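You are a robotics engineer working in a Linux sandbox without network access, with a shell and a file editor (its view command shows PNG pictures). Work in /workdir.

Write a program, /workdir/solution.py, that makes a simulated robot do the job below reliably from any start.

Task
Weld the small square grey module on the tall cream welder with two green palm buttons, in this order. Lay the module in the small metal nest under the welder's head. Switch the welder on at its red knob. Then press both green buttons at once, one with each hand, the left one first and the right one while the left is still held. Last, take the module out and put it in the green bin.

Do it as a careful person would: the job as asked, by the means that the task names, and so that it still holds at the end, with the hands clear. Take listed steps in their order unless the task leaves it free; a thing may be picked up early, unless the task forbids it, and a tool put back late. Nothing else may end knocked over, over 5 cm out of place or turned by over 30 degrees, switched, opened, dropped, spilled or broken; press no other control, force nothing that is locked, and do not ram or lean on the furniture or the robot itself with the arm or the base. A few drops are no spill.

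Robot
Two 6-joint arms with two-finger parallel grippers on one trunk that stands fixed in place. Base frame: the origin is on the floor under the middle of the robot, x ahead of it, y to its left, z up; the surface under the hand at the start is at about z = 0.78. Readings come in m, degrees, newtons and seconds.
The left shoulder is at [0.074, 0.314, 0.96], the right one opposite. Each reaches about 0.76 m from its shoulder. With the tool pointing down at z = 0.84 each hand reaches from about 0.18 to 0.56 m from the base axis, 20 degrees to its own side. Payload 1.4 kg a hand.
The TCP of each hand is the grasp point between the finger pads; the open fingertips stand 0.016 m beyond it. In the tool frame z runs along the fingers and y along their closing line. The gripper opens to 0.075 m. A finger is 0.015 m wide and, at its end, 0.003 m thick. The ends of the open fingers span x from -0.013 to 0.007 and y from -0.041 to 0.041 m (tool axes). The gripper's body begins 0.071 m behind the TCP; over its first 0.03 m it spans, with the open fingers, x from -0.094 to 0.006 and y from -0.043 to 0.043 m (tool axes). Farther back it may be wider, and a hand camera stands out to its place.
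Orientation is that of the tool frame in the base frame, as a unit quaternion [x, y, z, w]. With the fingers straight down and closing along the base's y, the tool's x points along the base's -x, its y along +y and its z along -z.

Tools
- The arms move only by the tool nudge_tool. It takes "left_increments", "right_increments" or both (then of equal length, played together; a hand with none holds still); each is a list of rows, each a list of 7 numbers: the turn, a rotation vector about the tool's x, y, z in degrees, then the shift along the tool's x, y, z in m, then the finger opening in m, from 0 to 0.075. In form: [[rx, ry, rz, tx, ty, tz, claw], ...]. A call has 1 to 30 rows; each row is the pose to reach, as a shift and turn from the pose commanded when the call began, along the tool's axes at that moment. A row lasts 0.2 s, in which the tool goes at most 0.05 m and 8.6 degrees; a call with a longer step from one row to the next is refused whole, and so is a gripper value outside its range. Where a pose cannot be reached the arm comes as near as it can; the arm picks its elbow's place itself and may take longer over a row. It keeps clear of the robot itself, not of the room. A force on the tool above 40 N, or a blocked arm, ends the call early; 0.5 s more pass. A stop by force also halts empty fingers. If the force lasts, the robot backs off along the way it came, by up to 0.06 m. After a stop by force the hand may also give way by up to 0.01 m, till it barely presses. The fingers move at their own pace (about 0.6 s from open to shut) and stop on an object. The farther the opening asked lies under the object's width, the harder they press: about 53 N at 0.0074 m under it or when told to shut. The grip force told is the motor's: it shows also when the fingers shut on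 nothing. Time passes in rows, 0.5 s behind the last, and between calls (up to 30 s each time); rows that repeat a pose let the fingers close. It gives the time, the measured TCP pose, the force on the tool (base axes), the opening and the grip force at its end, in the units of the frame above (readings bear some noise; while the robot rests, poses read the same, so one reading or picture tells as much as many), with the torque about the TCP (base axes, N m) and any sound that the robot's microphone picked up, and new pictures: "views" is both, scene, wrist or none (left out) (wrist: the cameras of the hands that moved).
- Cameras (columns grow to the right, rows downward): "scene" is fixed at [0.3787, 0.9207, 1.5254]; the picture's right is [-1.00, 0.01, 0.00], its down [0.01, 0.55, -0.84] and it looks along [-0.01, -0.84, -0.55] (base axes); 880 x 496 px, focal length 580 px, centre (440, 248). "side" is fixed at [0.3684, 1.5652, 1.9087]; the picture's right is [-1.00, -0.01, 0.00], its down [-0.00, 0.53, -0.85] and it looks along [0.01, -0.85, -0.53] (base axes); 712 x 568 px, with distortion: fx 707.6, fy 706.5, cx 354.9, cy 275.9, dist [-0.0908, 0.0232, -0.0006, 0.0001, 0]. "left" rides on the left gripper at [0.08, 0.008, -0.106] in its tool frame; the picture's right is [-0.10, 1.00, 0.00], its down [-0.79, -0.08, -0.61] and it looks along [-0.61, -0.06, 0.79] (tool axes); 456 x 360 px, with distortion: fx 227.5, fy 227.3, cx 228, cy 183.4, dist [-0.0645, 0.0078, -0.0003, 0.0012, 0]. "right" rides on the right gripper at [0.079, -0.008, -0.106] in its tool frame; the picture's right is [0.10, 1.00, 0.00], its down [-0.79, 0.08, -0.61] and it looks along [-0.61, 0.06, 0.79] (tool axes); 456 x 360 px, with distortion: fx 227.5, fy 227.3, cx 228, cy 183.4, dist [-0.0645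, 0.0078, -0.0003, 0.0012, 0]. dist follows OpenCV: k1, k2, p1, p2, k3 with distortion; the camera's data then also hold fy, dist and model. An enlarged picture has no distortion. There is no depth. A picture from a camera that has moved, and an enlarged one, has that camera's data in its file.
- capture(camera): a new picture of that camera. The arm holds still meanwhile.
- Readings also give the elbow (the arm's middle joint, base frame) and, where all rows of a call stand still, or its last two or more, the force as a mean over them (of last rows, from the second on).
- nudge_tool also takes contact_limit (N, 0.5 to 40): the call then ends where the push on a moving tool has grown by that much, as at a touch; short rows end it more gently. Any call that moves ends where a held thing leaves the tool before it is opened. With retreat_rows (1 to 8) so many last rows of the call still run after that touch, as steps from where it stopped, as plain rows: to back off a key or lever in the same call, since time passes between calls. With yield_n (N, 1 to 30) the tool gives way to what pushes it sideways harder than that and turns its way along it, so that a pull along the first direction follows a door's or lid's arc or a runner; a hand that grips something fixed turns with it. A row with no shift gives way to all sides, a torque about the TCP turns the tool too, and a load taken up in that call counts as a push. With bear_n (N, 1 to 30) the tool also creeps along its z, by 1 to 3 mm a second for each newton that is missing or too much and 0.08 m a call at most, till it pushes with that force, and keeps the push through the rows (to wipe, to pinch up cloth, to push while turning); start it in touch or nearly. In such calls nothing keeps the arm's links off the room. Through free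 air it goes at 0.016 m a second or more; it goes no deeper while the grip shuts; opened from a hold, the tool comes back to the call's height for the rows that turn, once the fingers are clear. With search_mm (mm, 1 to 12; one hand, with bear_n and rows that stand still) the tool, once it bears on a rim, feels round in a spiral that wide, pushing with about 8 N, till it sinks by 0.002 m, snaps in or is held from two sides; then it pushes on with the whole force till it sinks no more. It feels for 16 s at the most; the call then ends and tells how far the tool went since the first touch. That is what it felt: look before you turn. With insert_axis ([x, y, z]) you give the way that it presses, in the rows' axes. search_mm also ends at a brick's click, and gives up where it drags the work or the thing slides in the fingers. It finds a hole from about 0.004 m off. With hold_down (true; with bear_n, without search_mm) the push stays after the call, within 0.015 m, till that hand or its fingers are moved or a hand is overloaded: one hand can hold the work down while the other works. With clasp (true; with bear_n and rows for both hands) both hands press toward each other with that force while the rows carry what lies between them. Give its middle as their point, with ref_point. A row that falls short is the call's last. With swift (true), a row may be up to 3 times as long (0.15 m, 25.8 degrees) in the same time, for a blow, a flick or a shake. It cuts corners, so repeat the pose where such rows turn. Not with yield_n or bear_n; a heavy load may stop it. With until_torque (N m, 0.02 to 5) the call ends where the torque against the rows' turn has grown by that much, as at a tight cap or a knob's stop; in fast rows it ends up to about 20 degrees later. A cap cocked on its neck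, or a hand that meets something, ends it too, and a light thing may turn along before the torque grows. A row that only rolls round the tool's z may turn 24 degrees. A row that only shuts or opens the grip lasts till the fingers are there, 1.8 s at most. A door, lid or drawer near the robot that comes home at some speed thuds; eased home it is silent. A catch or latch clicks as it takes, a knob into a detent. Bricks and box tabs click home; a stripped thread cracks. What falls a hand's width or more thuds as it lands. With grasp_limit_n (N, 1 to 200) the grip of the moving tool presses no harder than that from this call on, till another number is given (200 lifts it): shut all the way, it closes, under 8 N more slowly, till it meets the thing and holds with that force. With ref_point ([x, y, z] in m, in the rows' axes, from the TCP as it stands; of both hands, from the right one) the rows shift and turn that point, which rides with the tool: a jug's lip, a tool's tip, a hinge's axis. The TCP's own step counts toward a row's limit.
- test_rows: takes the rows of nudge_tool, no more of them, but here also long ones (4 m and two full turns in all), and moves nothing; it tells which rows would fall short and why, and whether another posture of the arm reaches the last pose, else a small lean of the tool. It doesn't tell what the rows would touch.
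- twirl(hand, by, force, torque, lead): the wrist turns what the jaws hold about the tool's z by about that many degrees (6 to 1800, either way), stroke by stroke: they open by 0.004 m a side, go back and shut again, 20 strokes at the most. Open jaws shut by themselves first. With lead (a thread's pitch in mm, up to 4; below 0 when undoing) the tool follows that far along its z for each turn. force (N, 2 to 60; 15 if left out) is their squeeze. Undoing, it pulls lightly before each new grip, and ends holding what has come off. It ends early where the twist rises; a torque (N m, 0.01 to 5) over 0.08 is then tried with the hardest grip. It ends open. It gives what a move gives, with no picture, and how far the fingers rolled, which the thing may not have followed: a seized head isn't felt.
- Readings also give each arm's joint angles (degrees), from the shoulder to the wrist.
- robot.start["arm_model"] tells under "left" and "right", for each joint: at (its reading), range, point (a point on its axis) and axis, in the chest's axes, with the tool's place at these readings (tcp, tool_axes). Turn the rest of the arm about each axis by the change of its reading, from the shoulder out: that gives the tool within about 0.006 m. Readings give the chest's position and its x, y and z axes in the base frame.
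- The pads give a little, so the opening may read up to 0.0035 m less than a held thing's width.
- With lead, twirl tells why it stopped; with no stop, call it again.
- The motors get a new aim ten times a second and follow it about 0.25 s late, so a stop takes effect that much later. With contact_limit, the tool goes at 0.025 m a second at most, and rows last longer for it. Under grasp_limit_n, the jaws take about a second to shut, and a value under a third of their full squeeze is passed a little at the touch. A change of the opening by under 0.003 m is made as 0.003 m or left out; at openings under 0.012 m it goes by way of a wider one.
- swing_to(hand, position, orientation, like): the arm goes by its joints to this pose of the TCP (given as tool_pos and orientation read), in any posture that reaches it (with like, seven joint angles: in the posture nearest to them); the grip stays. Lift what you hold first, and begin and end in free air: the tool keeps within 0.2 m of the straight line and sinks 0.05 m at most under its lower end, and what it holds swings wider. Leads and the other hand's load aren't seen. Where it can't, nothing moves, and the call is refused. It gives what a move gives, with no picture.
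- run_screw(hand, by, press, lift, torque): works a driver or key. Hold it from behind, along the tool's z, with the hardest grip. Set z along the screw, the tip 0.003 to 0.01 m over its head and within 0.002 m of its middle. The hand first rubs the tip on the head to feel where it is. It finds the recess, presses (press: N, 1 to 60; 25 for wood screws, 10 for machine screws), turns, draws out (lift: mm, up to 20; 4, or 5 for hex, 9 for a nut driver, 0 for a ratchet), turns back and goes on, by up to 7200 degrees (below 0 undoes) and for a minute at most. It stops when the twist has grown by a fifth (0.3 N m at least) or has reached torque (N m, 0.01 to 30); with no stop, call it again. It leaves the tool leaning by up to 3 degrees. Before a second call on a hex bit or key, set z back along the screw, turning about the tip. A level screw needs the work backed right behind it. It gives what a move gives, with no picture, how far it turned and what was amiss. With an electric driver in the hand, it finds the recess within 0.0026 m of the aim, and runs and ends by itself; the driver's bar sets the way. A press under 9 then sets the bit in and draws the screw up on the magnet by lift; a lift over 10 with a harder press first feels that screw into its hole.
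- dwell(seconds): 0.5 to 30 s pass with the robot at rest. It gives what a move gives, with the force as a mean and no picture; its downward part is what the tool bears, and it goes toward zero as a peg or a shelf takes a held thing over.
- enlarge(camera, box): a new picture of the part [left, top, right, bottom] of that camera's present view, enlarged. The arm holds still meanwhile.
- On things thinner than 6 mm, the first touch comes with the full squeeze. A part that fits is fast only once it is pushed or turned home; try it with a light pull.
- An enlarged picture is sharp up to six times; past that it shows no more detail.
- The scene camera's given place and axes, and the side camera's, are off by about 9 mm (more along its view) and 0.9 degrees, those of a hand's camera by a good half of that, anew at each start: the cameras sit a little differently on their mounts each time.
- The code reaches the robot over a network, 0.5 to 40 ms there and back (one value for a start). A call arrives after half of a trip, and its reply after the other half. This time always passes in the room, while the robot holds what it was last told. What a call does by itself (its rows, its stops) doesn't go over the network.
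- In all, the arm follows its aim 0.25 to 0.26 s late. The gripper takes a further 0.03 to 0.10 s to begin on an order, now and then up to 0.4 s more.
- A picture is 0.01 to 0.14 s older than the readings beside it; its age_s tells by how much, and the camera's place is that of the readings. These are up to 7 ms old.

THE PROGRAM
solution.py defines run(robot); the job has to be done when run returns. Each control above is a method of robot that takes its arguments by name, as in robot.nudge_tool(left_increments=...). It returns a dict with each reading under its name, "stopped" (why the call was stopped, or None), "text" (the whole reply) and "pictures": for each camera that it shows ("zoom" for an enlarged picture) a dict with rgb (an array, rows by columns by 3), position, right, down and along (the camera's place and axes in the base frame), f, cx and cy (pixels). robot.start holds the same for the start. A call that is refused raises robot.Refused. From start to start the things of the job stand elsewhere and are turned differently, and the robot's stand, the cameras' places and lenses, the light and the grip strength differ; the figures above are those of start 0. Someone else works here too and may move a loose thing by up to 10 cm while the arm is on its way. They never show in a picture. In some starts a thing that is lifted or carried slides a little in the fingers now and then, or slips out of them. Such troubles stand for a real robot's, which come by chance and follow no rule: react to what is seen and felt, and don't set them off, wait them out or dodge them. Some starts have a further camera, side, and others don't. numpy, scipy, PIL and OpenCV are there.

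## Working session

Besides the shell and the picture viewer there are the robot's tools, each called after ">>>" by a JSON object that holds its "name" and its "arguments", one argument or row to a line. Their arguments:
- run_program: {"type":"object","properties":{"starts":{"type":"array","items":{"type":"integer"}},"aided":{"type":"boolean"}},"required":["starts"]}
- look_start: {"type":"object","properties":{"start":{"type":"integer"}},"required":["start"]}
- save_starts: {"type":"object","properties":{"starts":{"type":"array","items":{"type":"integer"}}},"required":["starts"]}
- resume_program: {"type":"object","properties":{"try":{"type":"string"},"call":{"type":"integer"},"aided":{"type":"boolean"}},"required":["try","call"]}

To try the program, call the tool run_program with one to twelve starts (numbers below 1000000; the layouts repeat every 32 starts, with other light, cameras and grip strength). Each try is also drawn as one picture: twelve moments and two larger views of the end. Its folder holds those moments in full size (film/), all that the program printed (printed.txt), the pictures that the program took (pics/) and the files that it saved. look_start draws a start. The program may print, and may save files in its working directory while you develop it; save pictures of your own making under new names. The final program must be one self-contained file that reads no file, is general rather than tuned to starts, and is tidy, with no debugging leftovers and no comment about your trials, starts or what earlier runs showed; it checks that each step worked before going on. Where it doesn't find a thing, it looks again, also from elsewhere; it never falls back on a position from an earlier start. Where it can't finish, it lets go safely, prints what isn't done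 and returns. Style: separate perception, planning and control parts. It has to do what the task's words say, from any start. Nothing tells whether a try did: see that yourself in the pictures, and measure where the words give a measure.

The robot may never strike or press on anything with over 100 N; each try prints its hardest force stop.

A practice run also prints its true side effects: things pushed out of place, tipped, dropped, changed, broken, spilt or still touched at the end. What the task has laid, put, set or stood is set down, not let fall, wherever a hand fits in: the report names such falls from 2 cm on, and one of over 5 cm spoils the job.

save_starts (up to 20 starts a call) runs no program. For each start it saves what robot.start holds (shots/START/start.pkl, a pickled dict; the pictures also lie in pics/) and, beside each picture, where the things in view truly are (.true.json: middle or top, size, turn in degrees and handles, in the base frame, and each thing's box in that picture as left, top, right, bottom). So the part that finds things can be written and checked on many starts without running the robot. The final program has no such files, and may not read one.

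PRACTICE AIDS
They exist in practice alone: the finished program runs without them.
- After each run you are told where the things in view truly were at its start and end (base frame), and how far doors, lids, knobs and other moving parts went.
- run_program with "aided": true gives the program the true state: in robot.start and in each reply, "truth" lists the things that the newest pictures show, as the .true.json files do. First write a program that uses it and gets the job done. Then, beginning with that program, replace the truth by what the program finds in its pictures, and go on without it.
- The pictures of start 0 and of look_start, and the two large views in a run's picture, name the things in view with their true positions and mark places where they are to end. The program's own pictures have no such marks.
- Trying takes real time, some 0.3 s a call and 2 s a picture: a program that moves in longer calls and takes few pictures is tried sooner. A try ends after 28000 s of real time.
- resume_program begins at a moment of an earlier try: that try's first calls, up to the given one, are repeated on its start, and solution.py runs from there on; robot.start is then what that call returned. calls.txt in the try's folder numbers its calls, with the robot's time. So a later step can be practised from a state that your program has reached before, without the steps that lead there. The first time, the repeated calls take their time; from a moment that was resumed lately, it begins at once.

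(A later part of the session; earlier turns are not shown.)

```bash
cd /workdir; cat src/g_hand.py src/h_look.py
```

```text
# ---------------------------------------------------------------- control: one hand

JOINT_LAG = np.radians([0.2, 0.56, 0.4, 0.32, 0.25, 0.25])
JOINT_AT_GOAL = np.radians(0.1)
JOINT_STIFFNESS = np.array([80.0, 80.0, 80.0, 10.0, 10.0, 10.0])
ROW_METRES, ROW_DEGREES, MOST_ROWS = 0.045, 8.0, 30
LOAD_SAG, FEEL_STAGE = 0.004, 0.028
HELD_WIDTHS = (0.046, 0.055)
FAST, SLOW, CREEP = (0.03, 6.0), (0.01, 3.0), (0.003, 1.0)


class Trouble(Exception):
    """A step that didn't work out; the text says how."""


class Hand:
    """One arm with its gripper and camera. All poses given and returned are true ones, not readings."""

    def __init__(self, robot, side):
        self.robot, self.side = robot, side
        self.outward = 1 if side == "left" else -1
        start = robot.start
        chest = frame(start["chest position"], np.transpose(start["chest axes"]))
        self.arm = Kinematics(start["arm_model"][side], chest)
        self.calibration = Calibration()
        self.note(start)
        self.aim, self.opening = self.read, WIDE_OPEN
        self.mount = inverse(self.read) @ View(start["pictures"][side]).pose
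        self.grip = None

    def note(self, reply):
        self.read = frame(reply[f"{self.side}_tool_pos"],
                          Rotation.from_quat(reply[f"{self.side}_orientation"]).as_matrix())
        self.width = reply[f"{self.side}_grip_width"]
        self.heard = " ".join(line for line in reply.get("text", "").splitlines() if line.startswith("heard:"))

    @property
    def pose(self):
        return self.calibration.true(self.read)

    def holds(self):
        return HELD_WIDTHS[0] < self.width < HELD_WIDTHS[1]

    def carrying(self):
        return self.grip is not None and self.holds()

    def wait(self, seconds):
        """Let time pass; tells what was heard."""
        self.note(self.robot.dwell(seconds=seconds))
        return self.heard

    def look(self, points=None):
        """A picture from the hand's camera, with the given points enlarged if there are any."""
        self.wait(0.5)
        views, camera = [View(self.robot.capture(camera=self.side)["pictures"][self.side])], self.pose @ self.mount
        if points is not None:
            pixels = views[0].project(apply(inverse(camera), points))
            corners = np.clip([pixels.min(axis=0) - 10, pixels.max(axis=0) + 10], 0, views[0].size - 1).astype(int)
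            if np.all(corners[1] - corners[0] > 20):
                reply = self.robot.enlarge(camera=self.side, box=corners.ravel().tolist())
                views.append(View(reply["pictures"]["zoom"]))
        sight = Sight(views, camera, blockers_of(gripper_solids(self.width), inverse(self.mount), 0.0015))
        if self.grip is None:
            return sight
        return sight.without([module_solid(FACE_UP)], self.pose @ inverse(self.grip), 0.005)

    def led(self, reads, leads):
        """The commands that run ahead of these readings by these joint angles."""
        ahead = (self.arm.forward(self.arm.solve(reads)[0])[2] @ np.array(leads)[..., None])[..., 0]
        return [frame(read[:3, 3] + step[:3], rot(step[3:]) @ read[:3, :3]) for read, step in zip(reads, ahead)]

    def aims_for(self, poses):
        """Commands that lead each joint by as much as its friction holds it back, and where each last turned round."""
        reads = [self.calibration.read(pose) for pose in poses]
        aim, passed, *path = self.arm.solve([self.aim, self.read, *reads])[0]
        leads, turned = [np.clip(aim - passed, -3 * JOINT_LAG, 3 * JOINT_LAG)], passed
        for angles in path:
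            moves = np.abs(angles - passed) > JOINT_AT_GOAL
            leads.append(np.where(moves, np.sign(angles - passed) * JOINT_LAG, leads[-1]))
            turned = np.where(leads[-1] * leads[-2] < 0, passed, turned)
            passed = np.where(moves, angles, passed)
        return self.led(reads, leads[1:]), leads[-1], turned

    def anchor(self, lead, turned):
        """Commands count from the last one, so after a free move take that to lie nearer to where friction puts it."""
        (aim, now), miss = self.arm.solve([self.aim, self.read])
        if miss.max() < 0.001:
            dragged = np.sign(lead) * (now - turned) > JOINT_AT_GOAL
            likely = np.where(dragged, lead, np.clip(aim - now, -JOINT_LAG, JOINT_LAG))
            self.aim = self.led([self.read], [(likely + aim - now) / 2])[0]

    def rows(self, aims):
        steps = [untwist(inverse(self.aim) @ aim) for aim in aims]
        return [[*np.degrees(step[3:]).tolist(), *step[:3].tolist(), self.opening] for step in steps]

    def follow(self, reply, aims):
        """Keep track of the command; a stop sets it to the measured pose."""
        self.note(reply)
        self.aim = self.read if reply["stopped"] else aims[-1]

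    def play(self, aims, **options):
        """Send the aims; returns why the robot stopped early, or None."""
        aims = in_steps([self.aim, *aims], ROW_METRES, ROW_DEGREES)
        for first in range(0, len(aims), MOST_ROWS):
            batch = aims[first:first + MOST_ROWS]
            reply = self.robot.nudge_tool(**{f"{self.side}_increments": self.rows(batch)}, **options)
            self.follow(reply, batch)
            if self.grip is not None and self.opening == 0 and not self.holds():
                raise Trouble("the module slipped out of the fingers")
            if reply["stopped"]:
                return reply["stopped"]
        return None

    def move(self, corners, pace=FAST):
        """Go through free air along straight lines, easing into the end."""
        path = [self.pose, *in_steps([self.pose, *corners], *pace)]
        aims, lead, turned = self.aims_for(path[1:-1] + in_steps(path[-2:], *SLOW))
        if self.play(aims) or gap_between(self.pose, corners[-1])[0] > (0.03 if pace == FAST else 0.016):
            raise Trouble(f"the {self.side} hand was held up on its way")
        self.anchor(lead, turned)

    def reach(self, corners, metres=0.002):
        """Move slowly, then correct the command till the readings say that the hand is at the last corner."""
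        self.move(corners, SLOW)
        for _ in range(4):
            if np.any(np.greater(gap_between(self.pose, corners[-1]), (metres, 1.2))):
                self.correct(corners[-1])
        if gap_between(self.pose, corners[-1])[0] > metres + 0.006:
            raise Trouble(f"the {self.side} hand was held up on its way")

    def correct(self, pose):
        """Move the command by what the hand misses, and take up most of the play of joints that have to turn round."""
        read = self.calibration.read(pose)
        aim, now, goal = self.arm.solve([self.aim, self.read, read])[0]
        way = np.sign(goal - now) * (np.abs(goal - now) > JOINT_AT_GOAL)
        kick = way * np.clip(0.5 * JOINT_LAG - way * (aim - now), 0, 1.5 * JOINT_LAG)
        self.play(in_steps([self.aim, *self.led([read @ inverse(self.read) @ self.aim], [kick])], 0.005, 1.5))

    def feel(self, pose):
        """Creep towards pose, in stages so short that the soft arm can't push hard; tells how far short it stays."""
        way = pose[:3, 3] - self.pose[:3, 3]
        way /= np.linalg.norm(way)
        for stage in in_steps([self.pose, pose], FEEL_STAGE, 10):
            stopped = self.play(self.aims_for(in_steps([self.pose, stage], *CREEP))[0])
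            if stopped or (stage[:3, 3] - self.pose[:3, 3]) @ way > 0.008:
                break
        return (pose[:3, 3] - self.pose[:3, 3]) @ way

    def relax(self):
        """Stop pushing on what the hand touches."""
        aim, now = self.arm.solve([self.aim, self.read])[0]
        self.play(self.led([self.read], [np.clip(aim - now, -0.3 * JOINT_LAG, 0.3 * JOINT_LAG)]))

    def roll(self, degrees):
        """Turn the wrist about the fingers' axis, and on by as much as the readings say that it fell short."""
        start, left = self.read, degrees
        for _ in range(3):
            if abs(left) >= 3:
                self.play(in_steps([self.aim, self.aim @ upright((0, 0, 0), left)], ROW_METRES, 5.0))
                left = degrees - yaw_of(inverse(start) @ self.read)

    def push_down(self, pose, newtons):
        """Push that much harder on what lies at pose, leading each joint by its give so that the tip doesn't slide."""
        lifts = self.arm.forward(self.arm.solve([self.read])[0])[2][0, 2]
        aim = self.led([self.aim], [-newtons * lifts / JOINT_STIFFNESS])[0]
        aside = pose[:2, 3] - self.pose[:2, 3]
        return self.play(in_steps([self.aim, shifted(aim, [*0.5 * aside, 0])], *CREEP))

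    def set_opening(self, opening, **options):
        self.opening = float(opening)
        self.play([self.aim] * 3, **options)

    def carry(self, grip):
        """Note that the module is now held with this grip, or with None that it isn't; its weight lowers the arm."""
        sag = LOAD_SAG * ((grip is not None) - (self.grip is not None))
        self.aim, self.grip = shifted(self.aim, [0, 0, -sag]), grip


# ---------------------------------------------------------------- control: going to look

NEAR, FAR = 0.11, 0.22
LOOKOUTS = ((-0.07, 0.2), (-0.17, 0.03), (-0.07, 0.42), (-0.02, -0.36), (-0.13, -0.15))


def go(scene, hand, goal):
    """Take a hand to goal by a free way."""
    corners = scene.route(hand, goal)
    if corners is None:
        raise Trouble(f"the {hand.side} hand has no free way")
    hand.move(corners)


def rest(scene, hands):
    """Draw hands back from the work."""
    for hand in hands:
        goal = tool_frame([0.3, 0.4 * hand.outward, TABLE_Z + 0.22], 0, 15)
        if gap_between(hand.pose, goal)[0] > 0.04:
            go(scene, hand, goal)


def make_room(scene, hand):
    rest(scene, [other for other in scene.hands.values() if other is not hand])


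def visit(scene, hand, poses):
    """Go in turn to each of the poses that the hand has a free way to."""
    for pose in poses:
        make_room(scene, hand)
        corners = scene.route(hand, pose)
        if corners is not None:
            hand.move(corners)
            yield pose


def calibrate_camera(scene, hand):
    """Find how the camera sits on the hand from where it sees the fingers against the table."""
    places = ((0.3, 0), (0.36, 25), (0.22, -10))
    poses = [scene.welder @ tool_frame([-0.22, hand.outward * y, 0.13], hand.outward * yaw, 10) for y, yaw in places]
    for _ in visit(scene, hand, poses):
        sight = hand.look(apply(hand.pose, box((-0.03, 0.015), (-0.06, 0.06), (0.0, 0.016))))
        fit = fit_near(finger_parts(hand.width), Sight(sight.views, sight.camera), hand.pose,
                       np.repeat([0.006, 0.008], 3), pivot=hand.mount, search=5)
        if fit.support > GOOD_FIT:
            hand.mount = inverse(fit.pose) @ sight.camera
            return
    print(f"The {hand.side} fingers weren't made out; going by the camera's given place.")


def fit_welder(scene, hand, sight, search):
    if scene.module is not None and hand.grip is None:
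        sight = sight.without([module_solid(scene.stance)], scene.module, 0.006)
    parts = welder_parts(scene.knob, from_low=scene.local(sight.camera)[2, 3] < 0.08)
    fit = fit_near(parts, sight, scene.welder, hand.calibration.doubt(hand.pose), scene.local(hand.pose), search)
    return fit if fit.support > GOOD_FIT and fit.merit() > 12 else None


def register(scene, hand, sight, search=2.5):
    """Correct a hand's calibration, and the sight, by where the welder shows; tells whether it did show."""
    fit = fit_welder(scene, hand, sight, search)
    if fit is not None:
        hand.calibration.add(hand.read, scene.welder @ inverse(fit.pose) @ hand.pose)
        sight.camera = hand.pose @ hand.mount
    return fit is not None


def face_welder(scene, hand):
    """Bring a hand before the welder and tie its readings to it; the first hand also settles where the welder is."""
    places = ((-0.2, 0.1, 0.2, -20, 38), (-0.23, 0.0, 0.17, 0, 42), (-0.24, 0.2, 0.22, -35, 35))
    poses = [scene.welder @ tool_frame([x, hand.outward * y, z], hand.outward * yaw, tilt)
             for x, y, z, yaw, tilt in places]
    for _ in visit(scene, hand, poses):
        sight = hand.look()
        fit = fit_welder(scene, hand, sight, 12)
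        if fit is None:
            continue
        if not any(other.calibration.samples for other in scene.hands.values()):
            turn = yaw_of(fit.pose) if abs(yaw_of(fit.pose)) > 10 else 0.0
            scene.welder = upright([*fit.pose[:2, 3], TABLE_Z + NEST_HEIGHT], turn)
        hand.calibration.add(hand.read, scene.welder @ inverse(fit.pose) @ hand.pose)
        register(scene, hand, hand.look(apply(scene.welder, box((-0.07, 0.04), (-0.135, 0.135), (-0.01, 0.01)))))
        return True
    return False


def find_welder(robot, hands):
    """The scene round the welder, with both hands tied to it."""
    for hand in hands.values():
        hand.move([shifted(hand.pose, [-0.03, 0, 0.08])])
    pictures = robot.start["pictures"]
    fixed = [name for name in pictures if name not in hands]
    for attempt in range(3):
        sights = [Sight([View(pictures[name])], View(pictures[name]).pose) for name in fixed]
        sights += [hand.look() for hand in hands.values() if attempt]
        doubts = [1.5] * len(fixed) + [6.0] * len(hands)
        for welder in spot_welder(sights, doubts)[max(0, attempt - 1):][:1]:
            scene = Scene(hands, welder)
            for hand in hands.values():
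                hand.calibration = Calibration()
            for hand in hands.values():
                calibrate_camera(scene, hand)
                if not face_welder(scene, hand):
                    break
            else:
                return scene
            rest(scene, hands.values())
        pictures = {name: robot.capture(camera=name)["pictures"][name] for name in fixed}
    raise Trouble("the welder wasn't found")


def fit_module(scene, sight, guesses, turns, search=0.0):
    """The module's pose near one of the guesses, trying it turned by each of turns; None if it doesn't show there.

    Once it has fallen it may lie on any side, and its stance is noted too.
    """
    sight = sight.without(scene.solids(), np.eye(4), -0.002)
    starts = [[guess @ upright((0, 0, 0), turn) for turn in turns] for guess in guesses]
    for fit_stances in (fit_face_up, fit_overturned)[:1 + scene.ever_fallen]:
        fits = [pair for poses in starts for pair in fit_stances(sight, poses, search)]
        for fit, stance in sorted(fits, key=lambda pair: -pair[0].merit()):
            if scene.could_lie(fit.pose, stance):
                scene.stance = stance
                return fit.pose
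    return None


def survey(scene, hand):
    """Look at the table from where the hand is, and note what shows of its edge, bin, module and clutter.

    Returns the places where the bin may be, if it is still unknown and didn't show well enough.
    """
    sight = hand.look()
    register(scene, hand, sight)
    table = sight.without([box(*sides) for sides in welder_boxes()], scene.welder, 0.004)
    glimpses = spot_bin(table, scene.welder) if scene.bin is None else []
    for place in glimpses:
        if scene.bin is None:
            scene.bin = fit_bin(table, upright(place, 0), np.arange(0, 180, 7.5))
    if scene.module is None:
        spots = [upright(place, 0) for height in (0, BASE_HEIGHT, NEST_HEIGHT)
                 for place in spot_module(sight, scene.welder, height, scene.ever_fallen)]
        guesses = [scene.laid(spot) for spot in spots if gap_between(spot, scene.laid(spot))[0] < 0.006]
        found = fit_module(scene, sight, guesses, range(0, 180, 30))
        scene.module = None if found is None else scene.laid(found)
    if scene.bin is not None:
        table = table.without([slab(*BIN_HALF, 0.01, (0, BIN_TOP))], scene.bin, 0.012)
    if scene.module is not None:
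        table = table.without([module_solid(scene.stance)], scene.module, 0.012)
    scene.note_table(*map_table(table, scene.welder))
    return glimpses if scene.bin is None else []


def survey_at(scene, place, attempt):
    """Survey a place with the nearer hand, from another side at each attempt."""
    hand = scene.nearer_hand(place)
    for _ in visit(scene, hand, scene.viewpoints(hand, place, FAR)[attempt:attempt + 1]):
        return survey(scene, hand)
    return []


def search(scene, first=()):
    """Look round till the module, the bin and the table's edge are known, beginning at the places first."""
    places = [*first, *(apply(scene.welder, [x, y, -NEST_HEIGHT]) for x, y in LOOKOUTS)]
    for attempt, place in itertools.product(range(3), places):
        for glimpse in survey_at(scene, place, attempt)[:1]:
            survey_at(scene, glimpse, attempt)
        missing = [name for name in ("module", "bin", "edge") if getattr(scene, name) is None]
        if not missing:
            return
    raise Trouble(f"the {' and the '.join(missing)} couldn't be found")


def measure_module(scene, hand):
    """Note exactly where the module lies, as seen from where the hand is; tells whether it showed."""
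    sight = hand.look(apply(scene.module, box((-0.045, 0.045), (-0.045, 0.045), module_box(scene.stance)[2])))
    tied = register(scene, hand, sight)
    found = fit_module(scene, sight, [scene.module], (0, 90), search=3)
    if found is None:
        return False
    scene.module = scene.laid(found)
    if not (tied and scene.on_welder(found)):
        hand.calibration.add(hand.read, shifted(hand.pose, scene.module[:3, 3] - found[:3, 3]))
    return True


def find_bin_again(scene, hand):
    """Note where the bin stands now, as seen from where the hand is or else from farther back."""
    for back in (0, 0.05, 0.05):
        if back:
            go(scene, hand, shifted(hand.pose, [-back, 0, back]))
        found = fit_bin(hand.look(), scene.bin, np.arange(-15, 16, 7.5) if not back else np.arange(0, 180, 7.5))
        if found is not None:
            scene.bin = found
            return
    raise Trouble("the bin isn't where it was")


def search_anew(scene):
    """Forget where the loose things are and find them again, beginning where they were."""
    places = [pose[:3, 3] for pose in (scene.module, scene.bin) if pose is not None]
    scene.module = scene.bin = None
    search(scene, places)


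def inspect_module(scene, hand=None):
    """Check from close by that the module is where it should be, and search for it if it isn't."""
    for _ in range(2):
        hand = hand or scene.nearer_hand(scene.module[:3, 3])
        for _ in visit(scene, hand, scene.viewpoints(hand, scene.module[:3, 3], NEAR)[:2]):
            if measure_module(scene, hand):
                return
        search_anew(scene)
        hand = None
```

```bash
cd /workdir; cat lg.sh; ./lg.sh 035_start48 . 170 | head -260
```

```text
#!/bin/sh
# lg.sh run [pattern]
grep -hE "${2:-.}" /workdir/runs/$1*/log.txt | sed 's/  */ /g; s/\[ /[/g; s/the force on the tool changed.*//' | cut -c1-${3:-200}
[1 2] find_welder<run left read+ [-30.9 -0.2 78.9] miss [-0.9 -0.2 -1.1]
[2 3] find_welder<run right read+ [-30.6 -1. 80. ] miss [-0.6 -1. 0. ]
[3 6] go<rest right read+ [-65.5 -96. 33.7] miss [1.2 0.1 0.4]
[4 7] visit<calibrate_camera left read+ [57.2 -49.9 -11. ] miss [0.1 -0.6 1.5]
[7 8] f0 calibrate_camera sup 0.98 n 293 [-9.8 2.8 4.4 0. 0.4 0.1]
[8 11] visit<face_welder left read+ [19.3 -199.2 67.7] miss [-0.6 0.2 -0.8]
[10 12] f1 fit_welder sup 0.81 n 183 [3.9 -20.7 31.8 -3.3 -3.9 1.2]
[13 13] f2 fit_welder sup 0.84 n 561 [0.8 -0.4 0. -0. -0.1 -0.3]
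[14 17] go<rest left read+ [-158.6 356.6 -13.3] miss [-0.6 -0.1 -0.4]
[15 19] visit<calibrate_camera right read+ [123.8 29.6 -48.3] miss [-3.9 0.4 -2.9]
[18 20] f3 calibrate_camera sup 0.86 n 295 [7.4 6.5 -13. -0.1 0.1 0.1]
[19 23] visit<face_welder right read+ [23.7 200. 72.6] miss [-0.2 0.4 -0.3]
[21 24] f4 fit_welder sup 0.82 n 206 [-22. 6.8 -30.4 -2.2 3.9 0.3]
[24 26] f5 fit_welder sup 0.85 n 592 [0.3 0.3 0.1 -0. 0.2 0.2]
[25 29] go<rest right read+ [-154.2 -215.8 -40. ] miss [-0.5 -0.1 -2.5]
[26 32] visit<survey_at left read+ [171.1 -252. -28.8] miss [0.2 1.2 0.3]
[28 33] f6 fit_welder sup 0.77 n 154 [1.9 3.8 -2.9 0.4 0.1 0.4]
[28 33] f7 fit_bin sup 0.98 n 87 at [18.8 -283.6 -45.6] 8.8 tilt 0.6 err [-1.2 -3.6 -0.6] -1.2 true [20. -280. -45.] 10.0 tilt 0
[28 33] f8 fit_face_up sup 0.98 n 124 at [-71.2 340.9 -44.2] -41.4 tilt 0.3 err [4.8 0.9 0.8] -0.4 true [-76. 340. -45.] -41.0 tilt 0
[28 33] f9 fit_face_up sup 0.60 n 53 at [-60.5 129.4 -45. ] -1.9 tilt 0.0 err [15.5 -210.6 0. ] 39.1 true [-76. 340. -45.] -41.0 tilt 0
[28 33] f10 fit_face_up sup 0.53 n 43 at [-64.7 -140.4 -45.5] -12.7 tilt 0.1 err [11.3 -480.4 -0.5] 28.3 true [-76. 340. -45.] -41.0 tilt 0
[29 38] visit<inspect_module left read+ [52.9 125.6 -96. ] miss [-0. -0.3 0.7]
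[32 39] f11 fit_welder sup 0.69 n 127 [6. 6.2 -7.5 1. -0.1 0.8]
[32 39] f12 fit_face_up sup 0.92 n 495 at [-71.6 347.1 -41.4] -42.0 tilt 0.4 err [4.4 7.1 3.6] -1.0 true [-76. 340. -45.] -41.0 tilt 0
[32 39] PLAN left tilt 25 yaw 48 -> [-133. 160. -45.] -0 cost 3.5 edge -0.20599999999999996 room 26.5 24.0
[33 43] visit<<genexpr> left read+ [54.1 3.3 -34.3] miss [0.9 -1.9 2. ]
[36 44] f13 fit_welder sup 0.00 n 0 [0. -0. 0. 0. 0. 0.]
[36 44] f14 fit_face_up sup 0.86 n 543 at [-67.7 342.6 -49.4] -41.8 tilt 3.6 err [8.3 2.6 -4.4] -0.8 true [-76. 340. -45.] -41.0 tilt 0
[37 45] reach<take left read+ [2.8 -3.6 -6.4] miss [-0.2 -0.9 0.1]
[40 49] feel left short -0.9 miss [-1.1 0.7 -0.9] rot [-0.2 0.3 0.1] TRUE [-76. 340. -45.] yaw -41 tilt 0
[41 50] opening left 0.0 -> 0.0518
[42 52] reach<draw_back left read+ [-1.5 -0.7 35.8] miss [-1.3 -0.9 -0.2]
[43 55] go<put left read+ [-65.8 -178.9 2.7] miss [-0.4 2.7 -0.8]
[44 55] reach<set_down left read+ [1.6 -2.9 3.6] miss [1.2 -0.1 2.8]
[47 60] feel left short 5.2 miss [1. -0.4 5.1] rot [0.1 -0.5 0.1] TRUE [-135. 162. -45.] yaw 1 tilt 2
[49 62] opening left 0.064 -> 0.0638
[50 63] reach<draw_back left read+ [0.6 1.2 32.6] miss [0.6 1. -3.2]
[51 65] opening left 0.075 -> 0.0748
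[52 66] visit<inspect_module left read+ [-50.8 9.9 39.5] miss [1.1 0. -0.8]
[55 67] f15 fit_welder sup 0.61 n 67 [-1.5 -2.2 0.7 -0.3 -0. -0.3]
[55 67] f16 fit_face_up sup 0.93 n 487 at [-132.1 161. -43.5] 0.5 tilt 0.6 err [2.9 -1. 1.5] -0.5 true [-135. 162. -45.] 1.0 tilt 0
[55 67] PLAN left tilt 67 yaw 1 -> [0. 0. 0.] -0 cost 2.3 edge -0.20599999999999996 room 27.5 9.299999999999999
[56 71] visit<<genexpr> left read+ [48.7 -11.6 -36.3] miss [-0.4 0.3 1.2]
[59 72] f17 fit_welder sup 0.56 n 160 [-0.5 -0.2 7. -1.2 -0.3 -0.1]
[59 72] f18 fit_face_up sup 0.81 n 508 at [-136.4 162. -43. ] 1.1 tilt 1.1 err [-1.4 -0. 2. ] 0.1 true [-135. 162. -45.] 1.0 tilt 0
[60 74] hover<take left read+ [-14.3 0.5 2.2] miss [0.4 -0.4 -1. ]
[63 75] f19 fit_welder sup 0.70 n 250 [-0.7 1.4 0.6 -0.4 0.6 -0.1]
[64 76] reach<take left read+ [-2. 2.9 -1. ] miss [-1.4 0.7 -3.5]
[65 77] correct left read+ [1.3 0.2 4.8] miss [-0.1 0.9 1.3] 0.1
[68 81] feel left short 0.5 miss [0.4 1. 0.5] rot [-0.1 0.1 -0.1] TRUE [-135. 162. -45.] yaw 1 tilt 0
[69 83] opening left 0.0 -> 0.051
[70 84] reach<draw_back left read+ [0.1 -1.2 39.8] miss [0.1 -0.2 3.8]
[71 86] go<face_nest left read+ [20.8 -162.2 23.9] miss [-0.8 -0.2 4.5]
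[74 87] f20 fit_welder sup 0.75 n 450 [-7.5 -2.5 -1.3 -2.3 1.3 0.1]
[75 90] reach<set_down left read+ [110.8 0.1 1.2] miss [0.8 0.8 4.8]
[76 91] correct left read+ [0. -0.8 -2.7] miss [0.8 -0. 2.1] 0.3
[77 92] correct left read+ [-1.8 -0.7 -5.6] miss [-1. -0.7 -3.5] 0.6
[78 93] correct left read+ [1.5 1.7 2.2] miss [0.5 0.9 -1.3] 0.4
[80 95] feel left short 9.1 miss [1.4 -2.8 8.9] rot [0.4 -0.9 -0.6] TRUE [-3. -2. 0.] yaw 0 tilt 2
[82 97] opening left 0.064 -> 0.0641
[83 98] reach<draw_back left read+ [-1.6 1.2 3.4] miss [-1.4 1.3 -11.6]
[84 99] correct left read+ [2.4 -2.3 15. ] miss [1. -1. 3.4] 0.2
[85 102] draw_back<set_down left read+ [-116.1 -0.1 -3.4] miss [0.9 -0.9 -0.3]
[86 103] opening left 0.075 -> 0.075
[87 106] visit<inspect_module left read+ [79.7 86.2 76.5] miss [0.6 -0.3 6.3]
[90 107] f21 fit_welder sup 0.44 n 425 [11.3 2.7 -3.2 1.7 -2.8 -0.5]
[90 107] f22 fit_face_up sup 0.89 n 464 at [7.5 6. 2. ] -1.3 tilt 3.9 err [10.5 8. 2. ] -1.3 true [-3. -2. 0.] 0.0 tilt 0
[90 107] PLAN right tilt 67 yaw -1 -> [0. 0. 0.] -0 cost 4.0 edge -0.20599999999999996 room 7.4 12.3
[91 113] go<rest left read+ [-291.1 387.5 52. ] miss [-1.1 -0.2 -0.9]
[92 117] go<face_nest right read+ [213.6 337.8 -134.2] miss [1.1 -1. 2.9]
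[95 118] f23 fit_welder sup 0.81 n 413 [7.5 -0. 1.3 -2.8 -0.5 0.1]
[96 121] reach<take right read+ [129. 0.2 0.3] miss [0.8 0.6 3.7]
[97 122] correct right read+ [-1.2 0. -2.3] miss [-0.4 0.6 1.4] 0.1
[99 124] feel right short 3.8 miss [1.2 0. 3.8] rot [-0.3 -0.6 0.4] TRUE [-3. -2. 0.] yaw 0 tilt 0
[100 125] opening right 0.0 -> 0.051
[101 126] reach<draw_back right read+ [-2.5 -2.5 7.4] miss [-2.5 -2.5 -8.6]
[102 127] correct right read+ [3.6 1.6 14. ] miss [1.1 -0.8 5.4] 0.4
[103 128] correct right read+ [-0.6 1.8 -0.8] miss [0.5 1. 4.6] 0.4
[104 129] reach<set_down right read+ [-8.9 -7. -7.7] miss [-0.9 0.4 -3.1]
[105 130] correct right read+ [1.7 -0.1 6.8] miss [0.8 0.3 3.7] 0.5
[106 131] correct right read+ [0. -0.5 -0.6] miss [0.8 -0.2 3.1] 0.4
[107 132] correct right read+ [-0.4 -0.3 -0.3] miss [0.4 -0.5 2.8] 0.1
[108 132] correct right read+ [0.1 0.2 -0.3] miss [0.5 -0.3 2.5] 0.2
[110 135] feel right short 8.8 miss [1. 1.4 8.7] rot [-0.1 -0.4 0.6] TRUE [-10. -2. 3.] yaw 0 tilt 0
[112 137] opening right 0.064 -> 0.0641
[113 138] reach<draw_back right read+ [2. 1.2 17.7] miss [2.2 0.9 1.9]
[114 141] draw_back<set_down right read+ [-115.6 -0.3 -1.1] miss [1.4 0.6 0.8]
[115 142] opening right 0.075 -> 0.075
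[116 145] visit<inspect_module right read+ [66.6 -83.1 76.8] miss [0.8 -1.1 3.8]
[119 146] f24 fit_welder sup 0.72 n 303 [-5. 7.7 4.7 3. 2.7 -0.3]
[119 146] f25 fit_face_up sup 0.71 n 487 at [-14.1 -7.1 4.5] -0.4 tilt 1.4 err [-5.1 -6.1 4.5] -1.4 true [-9. -1. 0.] 1.0 tilt 0
[119 146] PLAN right tilt 67 yaw -0 -> [0. 0. 0.] -0 cost 2.3 edge -0.20599999999999996 room 14.0 9.299999999999999
[120 150] go<face_nest right read+ [-62.2 75.6 -82.1] miss [-0.2 -1. 1.2]
[123 151] f26 fit_welder sup 0.80 n 363 [-0.2 0.8 -1.1 0.2 -0.1 -0. ]
[124 154] reach<take right read+ [101.2 0.3 1.3] miss [0.5 -0.7 3.7]
[125 155] correct right read+ [-0.2 1.3 -4. ] miss [0.3 0.6 -0.3] 0.3
[127 157] feel right short 2.8 miss [0.7 0.2 2.7] rot [0.1 -0.2 -0. ] TRUE [-9. -1. 0.] yaw 1 tilt 0
[128 158] opening right 0.0 -> 0.0512
[129 159] reach<draw_back right read+ [-3.3 -0.7 10.2] miss [-3.3 -0.4 -5.8]
[130 160] correct right read+ [4.9 -0.9 9.1] miss [1.6 -1.3 3.3] 0.8
[131 163] draw_back<take right read+ [-101.8 0.8 -2.8] miss [0.5 -1.3 0.7]
[132 164] go<face_nest right read+ [0.4 7.3 2.3] miss [0.9 -0.2 3. ]
[135 165] f27 fit_welder sup 0.82 n 463 [0.4 0.2 0.6 0. 0.2 -0.1]
[136 168] reach<set_down right read+ [113.8 2.2 2.1] miss [-0.4 2. 4.1]
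[137 169] correct right read+ [1.1 -1.7 -3.4] miss [0.7 0.3 0.7] 0.3
[139 171] feel right short 5.5 miss [0.8 0.8 5.4] rot [-0.1 -0.3 0.2] TRUE [7. -2. 0.] yaw -1 tilt 0
[141 173] opening right 0.064 -> 0.0641
[142 174] reach<draw_back right read+ [-0.6 -0.5 7.4] miss [0.7 -0.5 -7.6]
[143 175] correct right read+ [0. 0.2 10.3] miss [0.8 -0.3 2.7] 0.4
[144 178] draw_back<set_down right read+ [-114.2 0.4 -3.6] miss [1.2 0.1 -0.7]
[145 179] opening right 0.075 -> 0.075
[146 182] visit<inspect_module right read+ [60. -80.4 83. ] miss [-0.6 0.5 3. ]
[149 183] f28 fit_welder sup 0.76 n 422 [0.1 -0.1 0.9 0.1 0.2 -0. ]
[149 183] f29 fit_face_up sup 0.86 n 475 at [6.4 -2.9 1.3] -0.3 tilt 0.2 err [-0.6 0.1 1.3] 0.7 true [7. -3. 0.] -1.0 tilt 0
[149 183] PLAN right tilt 67 yaw -0 -> [0. 0. 0.] -0 cost 3.6 edge -0.20599999999999996 room 13.100000000000001 14.0
[150 187] go<face_nest right read+ [-70.8 78. -85.1] miss [-0.7 -0.2 0.8]
[153 188] f30 fit_welder sup 0.79 n 426 [-0.1 -0.5 0.4 -0.2 -0. -0.1]
[154 192] reach<take right read+ [122.9 0.3 1.6] miss [1.3 0.9 1.7]
[155 192] correct right read+ [-0.5 -0.5 -0.7] miss [0.8 0.4 1. ] 0.3
[157 194] feel right short 0.7 miss [-1.1 -0. 0.8] rot [-0. 0.3 -0.4] TRUE [7. -3. 0.] yaw -1 tilt 0
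[158 196] opening right 0.0 -> 0.051
[159 197] reach<draw_back right read+ [-3.4 -1.7 9.6] miss [-3.4 -1. -6.4]
[160 198] correct right read+ [3.3 0.9 7.9] miss [-0. -0.1 1.5] 0.5
[161 199] reach<set_down right read+ [-5.6 1.8 -0.7] miss [0.8 -1.1 0.8]
[163 201] feel right short 6.6 miss [0.7 1.7 6.6] rot [-0.1 -0.4 0.6] TRUE [-1. -2. 0.] yaw 0 tilt 1
[165 203] opening right 0.064 -> 0.0641
[166 204] reach<draw_back right read+ [0. 0.1 13.5] miss [0.3 -0.3 -2.4]
[167 207] draw_back<set_down right read+ [-114.1 0.7 2.5] miss [0.9 0.4 0.3]
[168 208] opening right 0.075 -> 0.075
[169 211] visit<inspect_module right read+ [72.2 -79.4 84.3] miss [-0.4 0.4 3.4]
[172 212] f31 fit_welder sup 0.76 n 417 [0.2 0.1 -0.2 0.1 0.1 -0.1]
[172 212] f32 fit_face_up sup 0.83 n 479 at [-1.3 -2.1 1.1] 0.3 tilt 0.1 err [-0.3 -0.1 1.1] 0.3 true [-1. -2. 0.] 0.0 tilt 0
[172 212] PRINT Done: lay the module in the nest.
[173 216] go<rest right read+ [-281.6 -251.1 53.3] miss [1.3 1.1 -0.2]
[174 218] opening left 0.04 -> 0.04
[175 222] go<is_on left read+ [220.5 -472.3 72. ] miss [-0.5 1. 0.5]
[178 223] f33 fit_welder sup 0.83 n 197 [-10.4 0.6 3.9 -2.2 0.5 1. ]
[179 225] go<is_on left read+ [-7.5 5.8 -0.7] miss [0.5 -1.2 -5. ]
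[182 226] f34 fit_welder sup 0.85 n 239 [-0.8 -1.7 0.1 -0.4 0. 0.1]
[183 227] reach<turn_knob left read+ [33.8 3.5 9.8] miss [-0. 2.7 4.6]
[184 228] correct left read+ [-0.1 -3.6 -6.3] miss [-0.1 -0.9 -1.7] 0.2
[186 231] feel left short 0.4 miss [-0.5 0.6 1. ] rot [-0.3 -0.2 -0.3] TRUE [-1. -2. 0.] yaw 0 tilt 0
[187 232] opening left 0.0 -> 0.0109
[188 236] TEXT heard: click
[189 238] opening left 0.04 -> 0.04
[191 243] go<is_on left read+ [-1.3 3.4 9.9] miss [1.5 -0.5 -2.7]
[194 244] f35 fit_welder sup 0.80 n 240 [1.6 2.5 -0.5 0. 0. 0.2]
[195 249] go<rest left read+ [-212.8 463.3 -77. ] miss [-0.5 -1.9 -2.1]
[196 250] opening left 0.075 -> 0.075
[196 250] PRINT Done: switch the welder on.
[197 255] go<poise left read+ [281.5 -352.9 -87.8] miss [-1.6 -0.9 1.3]
[200 256] f36 fit_welder sup 0.74 n 284 [2.1 -1.2 -1.3 0.1 0.3 -0.9]
[201 261] opening left 0.0 -> 0.0
[202 262] reach<poise left read+ [20.7 -2.9 -41.5] miss [1.2 -0.7 2.5]
[203 266] go<poise right read+ [275.7 208.2 -93. ] miss [0.3 -1.2 1.7]
[206 267] f37 fit_welder sup 0.57 n 316 [-4.7 -0.9 -0.9 -0.4 1.3 -0.1]
[207 271] opening right 0.0 -> 0.0
[208 273] reach<poise right read+ [12.7 3.5 -43.2] miss [-0.5 0.3 -0.5]
[209 274] TEXT heard: click
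[210 274] feel left short -5.1 miss [-1. 1.5 -4.9] rot [-0.2 0.6 0.3] TRUE [-1. -2. 0.] yaw 0 tilt 0
[212 276] push left [-1.4 1.5 -4.6] [-0.6, -1.0, 4.3] {'left palm button': 0.002, 'right palm button': -0.0, 'tool': -0.0, 'ram': -0.0}
[214 277] feel right short 1.3 miss [-0.6 0.2 1.2] rot [0.1 0. 0. ] TRUE [-1. -2. 0.] yaw 0 tilt 0
[216 279] push right [-1.4 -0. -1.8] [-2.0, -1.1, 2.8] {'left palm button': 0.0021, 'right palm button': 0.0006, 'tool': -0.0, 'ram': -0.0}
[217 280] TEXT heard: thud, click
[218 280] push right [-1.5 -0.3 -4.2] [-2.7, -1.2, 4.5] {'left palm button': 0.0021, 'right palm button': 0.003, 'tool': -0.0, 'ram': 0.0065}
[220 282] push right [-1.9 -0. -5.4] [-3.3, -1.3, 5.4] {'left palm button': 0.0021, 'right palm button': 0.004, 'tool': -0.0, 'ram': -0.0}
[223 288] press_buttons<carry_out right read+ [-28.9 -6.3 37.8] miss [0.8 -0.2 -2. ]
[224 289] opening right 0.075 -> 0.075
[226 292] press_buttons<carry_out left read+ [-22.9 5.7 40.2] miss [-1.6 0.6 -4.7]
[227 294] opening left 0.075 -> 0.075
[227 294] PRINT Done: press both green buttons.
[228 298] go<rest right read+ [-261.8 -207. 91.4] miss [-0.8 0.4 0.5]
[229 302] visit<inspect_module left read+ [12.4 -38. 25.1] miss [0.6 0.6 1.7]
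[232 303] f38 fit_welder sup 0.27 n 440 [1.3 2.3 -2.5 0.7 -0.6 -0.9]
[232 303] f39 fit_face_up sup 0.89 n 459 at [8.8 6.3 -0.6] -1.4 tilt 3.9 err [9.8 8.3 -0.6] -1.4 true [-1. -2. 0.] 0.0 tilt 0
[232 303] PLAN right tilt 67 yaw -1 -> [-133. -40. -45.] -0 cost 5.4 edge -0.20599999999999996 room 3.2 24.0
[233 311] go<rest left read+ [-288.3 387.8 54.8] miss [1.1 -0.2 -0.4]
[234 316] go<face_nest right read+ [223.5 340.8 -141.3] miss [-0.3 0.6 0.5]
[237 317] f40 fit_welder sup 0.80 n 428 [-0.1 0.1 0.8 -0.2 -0. 0. ]
[238 320] reach<take right read+ [122.9 -3.5 1.6] miss [0.2 -0.1 1.2]
[240 322] feel right short 0.2 miss [0.2 -0.2 0.2] rot [0. -0.1 -0. ] TRUE [-1. -2. 0.] yaw 0 tilt 0
[241 324] opening right 0.0 -> 0.051
[242 325] reach<draw_back right read+ [-3.1 -1.8 7.2] miss [-3. -2.2 -8.8]
[243 326] correct right read+ [2.4 1.8 8.8] miss [-0.6 -0.4 -0. ] 0.7
[244 329] draw_back<take right read+ [-122.1 2.7 1. ] miss [-0.1 -1. 1.5]
[245 330] go<put right read+ [-19. -48.4 -26.6] miss [-0.9 0.5 -0.1]
[246 331] reach<set_down right read+ [0.6 -0.5 1.2] miss [-0.3 -0. 1. ]
[249 335] feel right short 4.4 miss [0.4 2.1 4.3] rot [-0.3 -0.3 0.2] TRUE [-142. -40. -45.] yaw 0 tilt 0
[251 338] opening right 0.064 -> 0.0641
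[252 339] reach<draw_back right read+ [1.9 2.3 37.5] miss [2.5 1.5 -0. ]
[253 340] opening right 0.075 -> 0.075
[254 342] visit<inspect_module right read+ [-42.5 -13.1 43.3] miss [0.3 -0. 0.5]
[257 343] f41 fit_welder sup 0.78 n 145 [0.7 -5.7 3.6 -1. -0.5 -0.6]
[257 343] f42 fit_face_up sup 0.94 n 525 at [-142.7 -41.6 -42.9] 0.7 tilt 0.6 err [-0.7 -1.6 2.1] 0.7 true [-142. -40. -45.] 0.0 tilt 0
[257 343] PLAN right tilt 40 yaw 1 -> [17.4 -274.7 -41. ] 9 cost 1.1 edge -0.20599999999999996 room 40.599999999999994 20.0
[258 349] visit<<genexpr> right read+ [41. 7.7 -35.3] miss [0.3 0.4 0.6]
[261 350] f43 fit_welder sup 0.84 n 140 [-0.8 1.4 -1.5 -1.2 0.1 0.3]
[261 350] f44 fit_face_up sup 0.97 n 577 at [-142.9 -40.5 -44.1] 0.3 tilt 0.6 err [-0.9 -0.5 0.9] 0.3 true [-142. -40. -45.] 0.0 tilt 0
[262 352] reach<take right read+ [-1.2 1.9 -0.9] miss [-0.2 0.2 -0.6]
[265 355] feel right short 1.4 miss [0.3 1.1 1.4] rot [-0.2 -0.4 0.1] TRUE [-142. -40. -45.] yaw 0 tilt 0
[266 356] opening right 0.0 -> 0.0512
[267 358] reach<draw_back right read+ [-1.8 -1.2 36.2] miss [-1.8 -0.8 0.1]
[268 362] go<over_bin right read+ [160. -232. 50.3] miss [-0.5 1.5 6. ]
[270 363] f45 fit_bin sup 1.00 n 194 at [23.6 -271.6 -47.8] 10.1 tilt 0.3 err [3.6 8.4 -2.8] 0.1 true [20. -280. -45.] 10.0 tilt 0
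[271 365] reach<set_down right read+ [4.6 10. -1.9] miss [-0.3 -0.4 4.4]
[272 366] correct right read+ [0.1 1. -3.3] miss [-0.2 0.6 1.1] 0.4
[274 368] feel right short 72.8 miss [3.7 -0. 72.7] rot [0.1 -1. -0.3] TRUE [21. -270. 27.] yaw 10 tilt 1
[274 368] PRINT Trying again: something is in the way under the module.
[276 370] reach<draw_back right read+ [-1.2 0.6 5.7] miss [-1.6 0.6 -5.8]
[277 371] correct right read+ [-0.7 0. -2.1] miss [-2.3 0.6 -7.9] 0.5
[278 372] correct right read+ [4.3 -0.6 10.4] miss [2. 0. 2.5] 0.4
[280 377] go<put right read+ [-156.1 223.2 -46.6] miss [0.8 -0.4 0.5]
[281 377] reach<set_down right read+ [-0.2 -1.3 -1.9] miss [0.6 -1.7 -1.4]
[284 382] feel right short 6.0 miss [2.5 2. 5.8] rot [-0.4 -0.5 0.1] TRUE [-132. -39. -45.] yaw 0 tilt 0
[286 384] opening right 0.064 -> 0.0641
[287 385] reach<draw_back right read+ [1.6 -0.7 31.3] miss [1.9 -0.5 -4.6]
[288 386] correct right read+ [-0.4 1.4 5.6] miss [1.5 0.9 1. ] 0.5
[289 387] opening right 0.075 -> 0.075
[291 389] opening right 0.075 -> 0.075
[293 394] go<rest right read+ [-213.1 -288.3 152.7] miss [-1. 1.2 -1.7]
[294 397] visit<survey_at left read+ [112.5 -330.8 8.6] miss [-1.6 0.3 -1.1]
[296 398] f46 fit_welder sup 0.49 n 179 [9.1 6.1 6.6 0.7 -1.5 0.6]
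[296 398] f47 fit_bin sup 0.77 n 77 at [30.7 -258.3 -48.3] 15.1 tilt 0.9 err [10.7 21.7 -3.3] 5.1 true [20. -280. -45.] 10.0 tilt 0
[296 398] f48 fit_face_up sup 0.77 n 84 at [-122. -27.1 -45. ] -2.8 tilt 0.4 err [10. 10.9 0. ] -2.8 true [-132. -38. -45.] 0.0 tilt 0
[296 398] f49 fit_face_up sup 0.46 n 41 at [-40. 146. -44.9] 24.3 tilt 0.1 err [92. 184. 0.1] 24.3 true [-132. -38. -45.] 0.0 tilt 0
[296 398] f50 fit_face_up sup 0.73 n 33 at [-13.5 -574.2 -45.6] -0.6 tilt 0.0 err [118.5 -536.2 -0.6] -0.6 true [-132. -38. -45.] 0.0 tilt 0
[297 403] visit<inspect_module left read+ [59. -149.8 -128.5] miss [-0.2 -0.9 2.1]
[300 404] f51 fit_welder sup 0.67 n 115 [-0.8 -9. -2.9 -0.7 0.2 -1.1]
[300 404] f52 fit_face_up sup 0.97 n 494 at [-130.6 -38.5 -44.5] 0.1 tilt 0.7 err [1.4 -0.5 0.5] 0.1 true [-132. -38. -45.] 0.0 tilt 0
[300 404] PLAN right tilt 44 yaw 0 -> [40. -246.5 -41. ] 15 cost 1.1 edge -0.20599999999999996 room 35.8 22.599999999999998
[301 413] go<rest left read+ [-172.9 482. 118.8] miss [-0.5 1. -1.4]
[302 418] visit<<genexpr> right read+ [215.2 289.8 -160.1] miss [0.3 -0.2 -0.6]
[305 419] f53 fit_welder sup 0.87 n 186 [-0.1 -0.2 -1.6 -0.5 0.2 0. ]
[305 419] f54 fit_face_up sup 0.97 n 574 at [-132.3 -38.2 -45. ] 0.1 tilt 0.8 err [-0.3 -0.2 0. ] 0.1 true [-132. -38. -45.] 0.0 tilt 0
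[306 420] reach<take right read+ [-2. 0.6 -1.6] miss [-0.1 0.3 -1.3]
[309 424] feel right short 0.1 miss [0.5 -0.3 0.1] rot [0. -0.1 0.2] TRUE [-132. -38. -45.] yaw 0 tilt 0
[310 425] opening right 0.0 -> 0.051
[311 426] reach<draw_back right read+ [-2.8 -0.5 35.2] miss [-2.7 -0.7 -0.8]
[312 430] go<over_bin right read+ [170.2 -208.4 43.4] miss [-3.3 -0.4 -2.6]
[314 432] f55 fit_bin sup 0.96 n 225 at [16.6 -269.7 -58.5] 9.6 tilt 1.0 err [-3.4 10.3 -13.5] -0.4 true [20. -280. -45.] 10.0 tilt 0
[315 433] reach<set_down right read+ [-8.1 -10.5 6.6] miss [4.5 1. 4.1]
[316 435] correct right read+ [-7. -1.4 -3.8] miss [-2.4 -0.4 0.2] 0.9
[321 444] feel right short 2.8 miss [-1.8 0.7 2.9] rot [0.1 0.4 0.2] TRUE [21. -265. -41.] yaw 9 tilt 1
[323 445] feel right short 8.8 miss [1.1 -0.6 9.2] rot [0.2 -0.2 0.1] TRUE [24. -265. -41.] yaw 9 tilt 0
[325 447] opening right 0.064 -> 0.0641
[326 450] reach<draw_back right read+ [-1. -1.1 73.7] miss [-0.8 -0.5 -7.1]
[327 451] correct right read+ [2.7 1. 11.9] miss [1.9 0.5 4.9] 0.3
[328 452] correct right read+ [-1.9 -0.9 -2.4] miss [-0. -0.4 2.5] 0.4
[329 453] opening right 0.075 -> 0.075
[330 455] visit<inspect_module right read+ [-44.5 21.8 -0.5] miss [1.6 0.3 5. ]
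[333 456] f56 fit_welder sup 0.00 n 0 [-0. 0. 0. 0. 0. 0.]
[333 456] f57 fit_face_up sup 0.85 n 514 at [23.8 -263.5 -35.9] 9.7 tilt 2.4 err [-0.2 2.5 5.1] 0.7 true [24. -266. -41.] 9.0 tilt 0
[333 456] PRINT Done: put the module in the green bin.
[334 460] go<rest right read+ [-328.7 -89.3 113. ] miss [-5. 2.5 -2.9]
[334 460] END cpu 38.309679515
```

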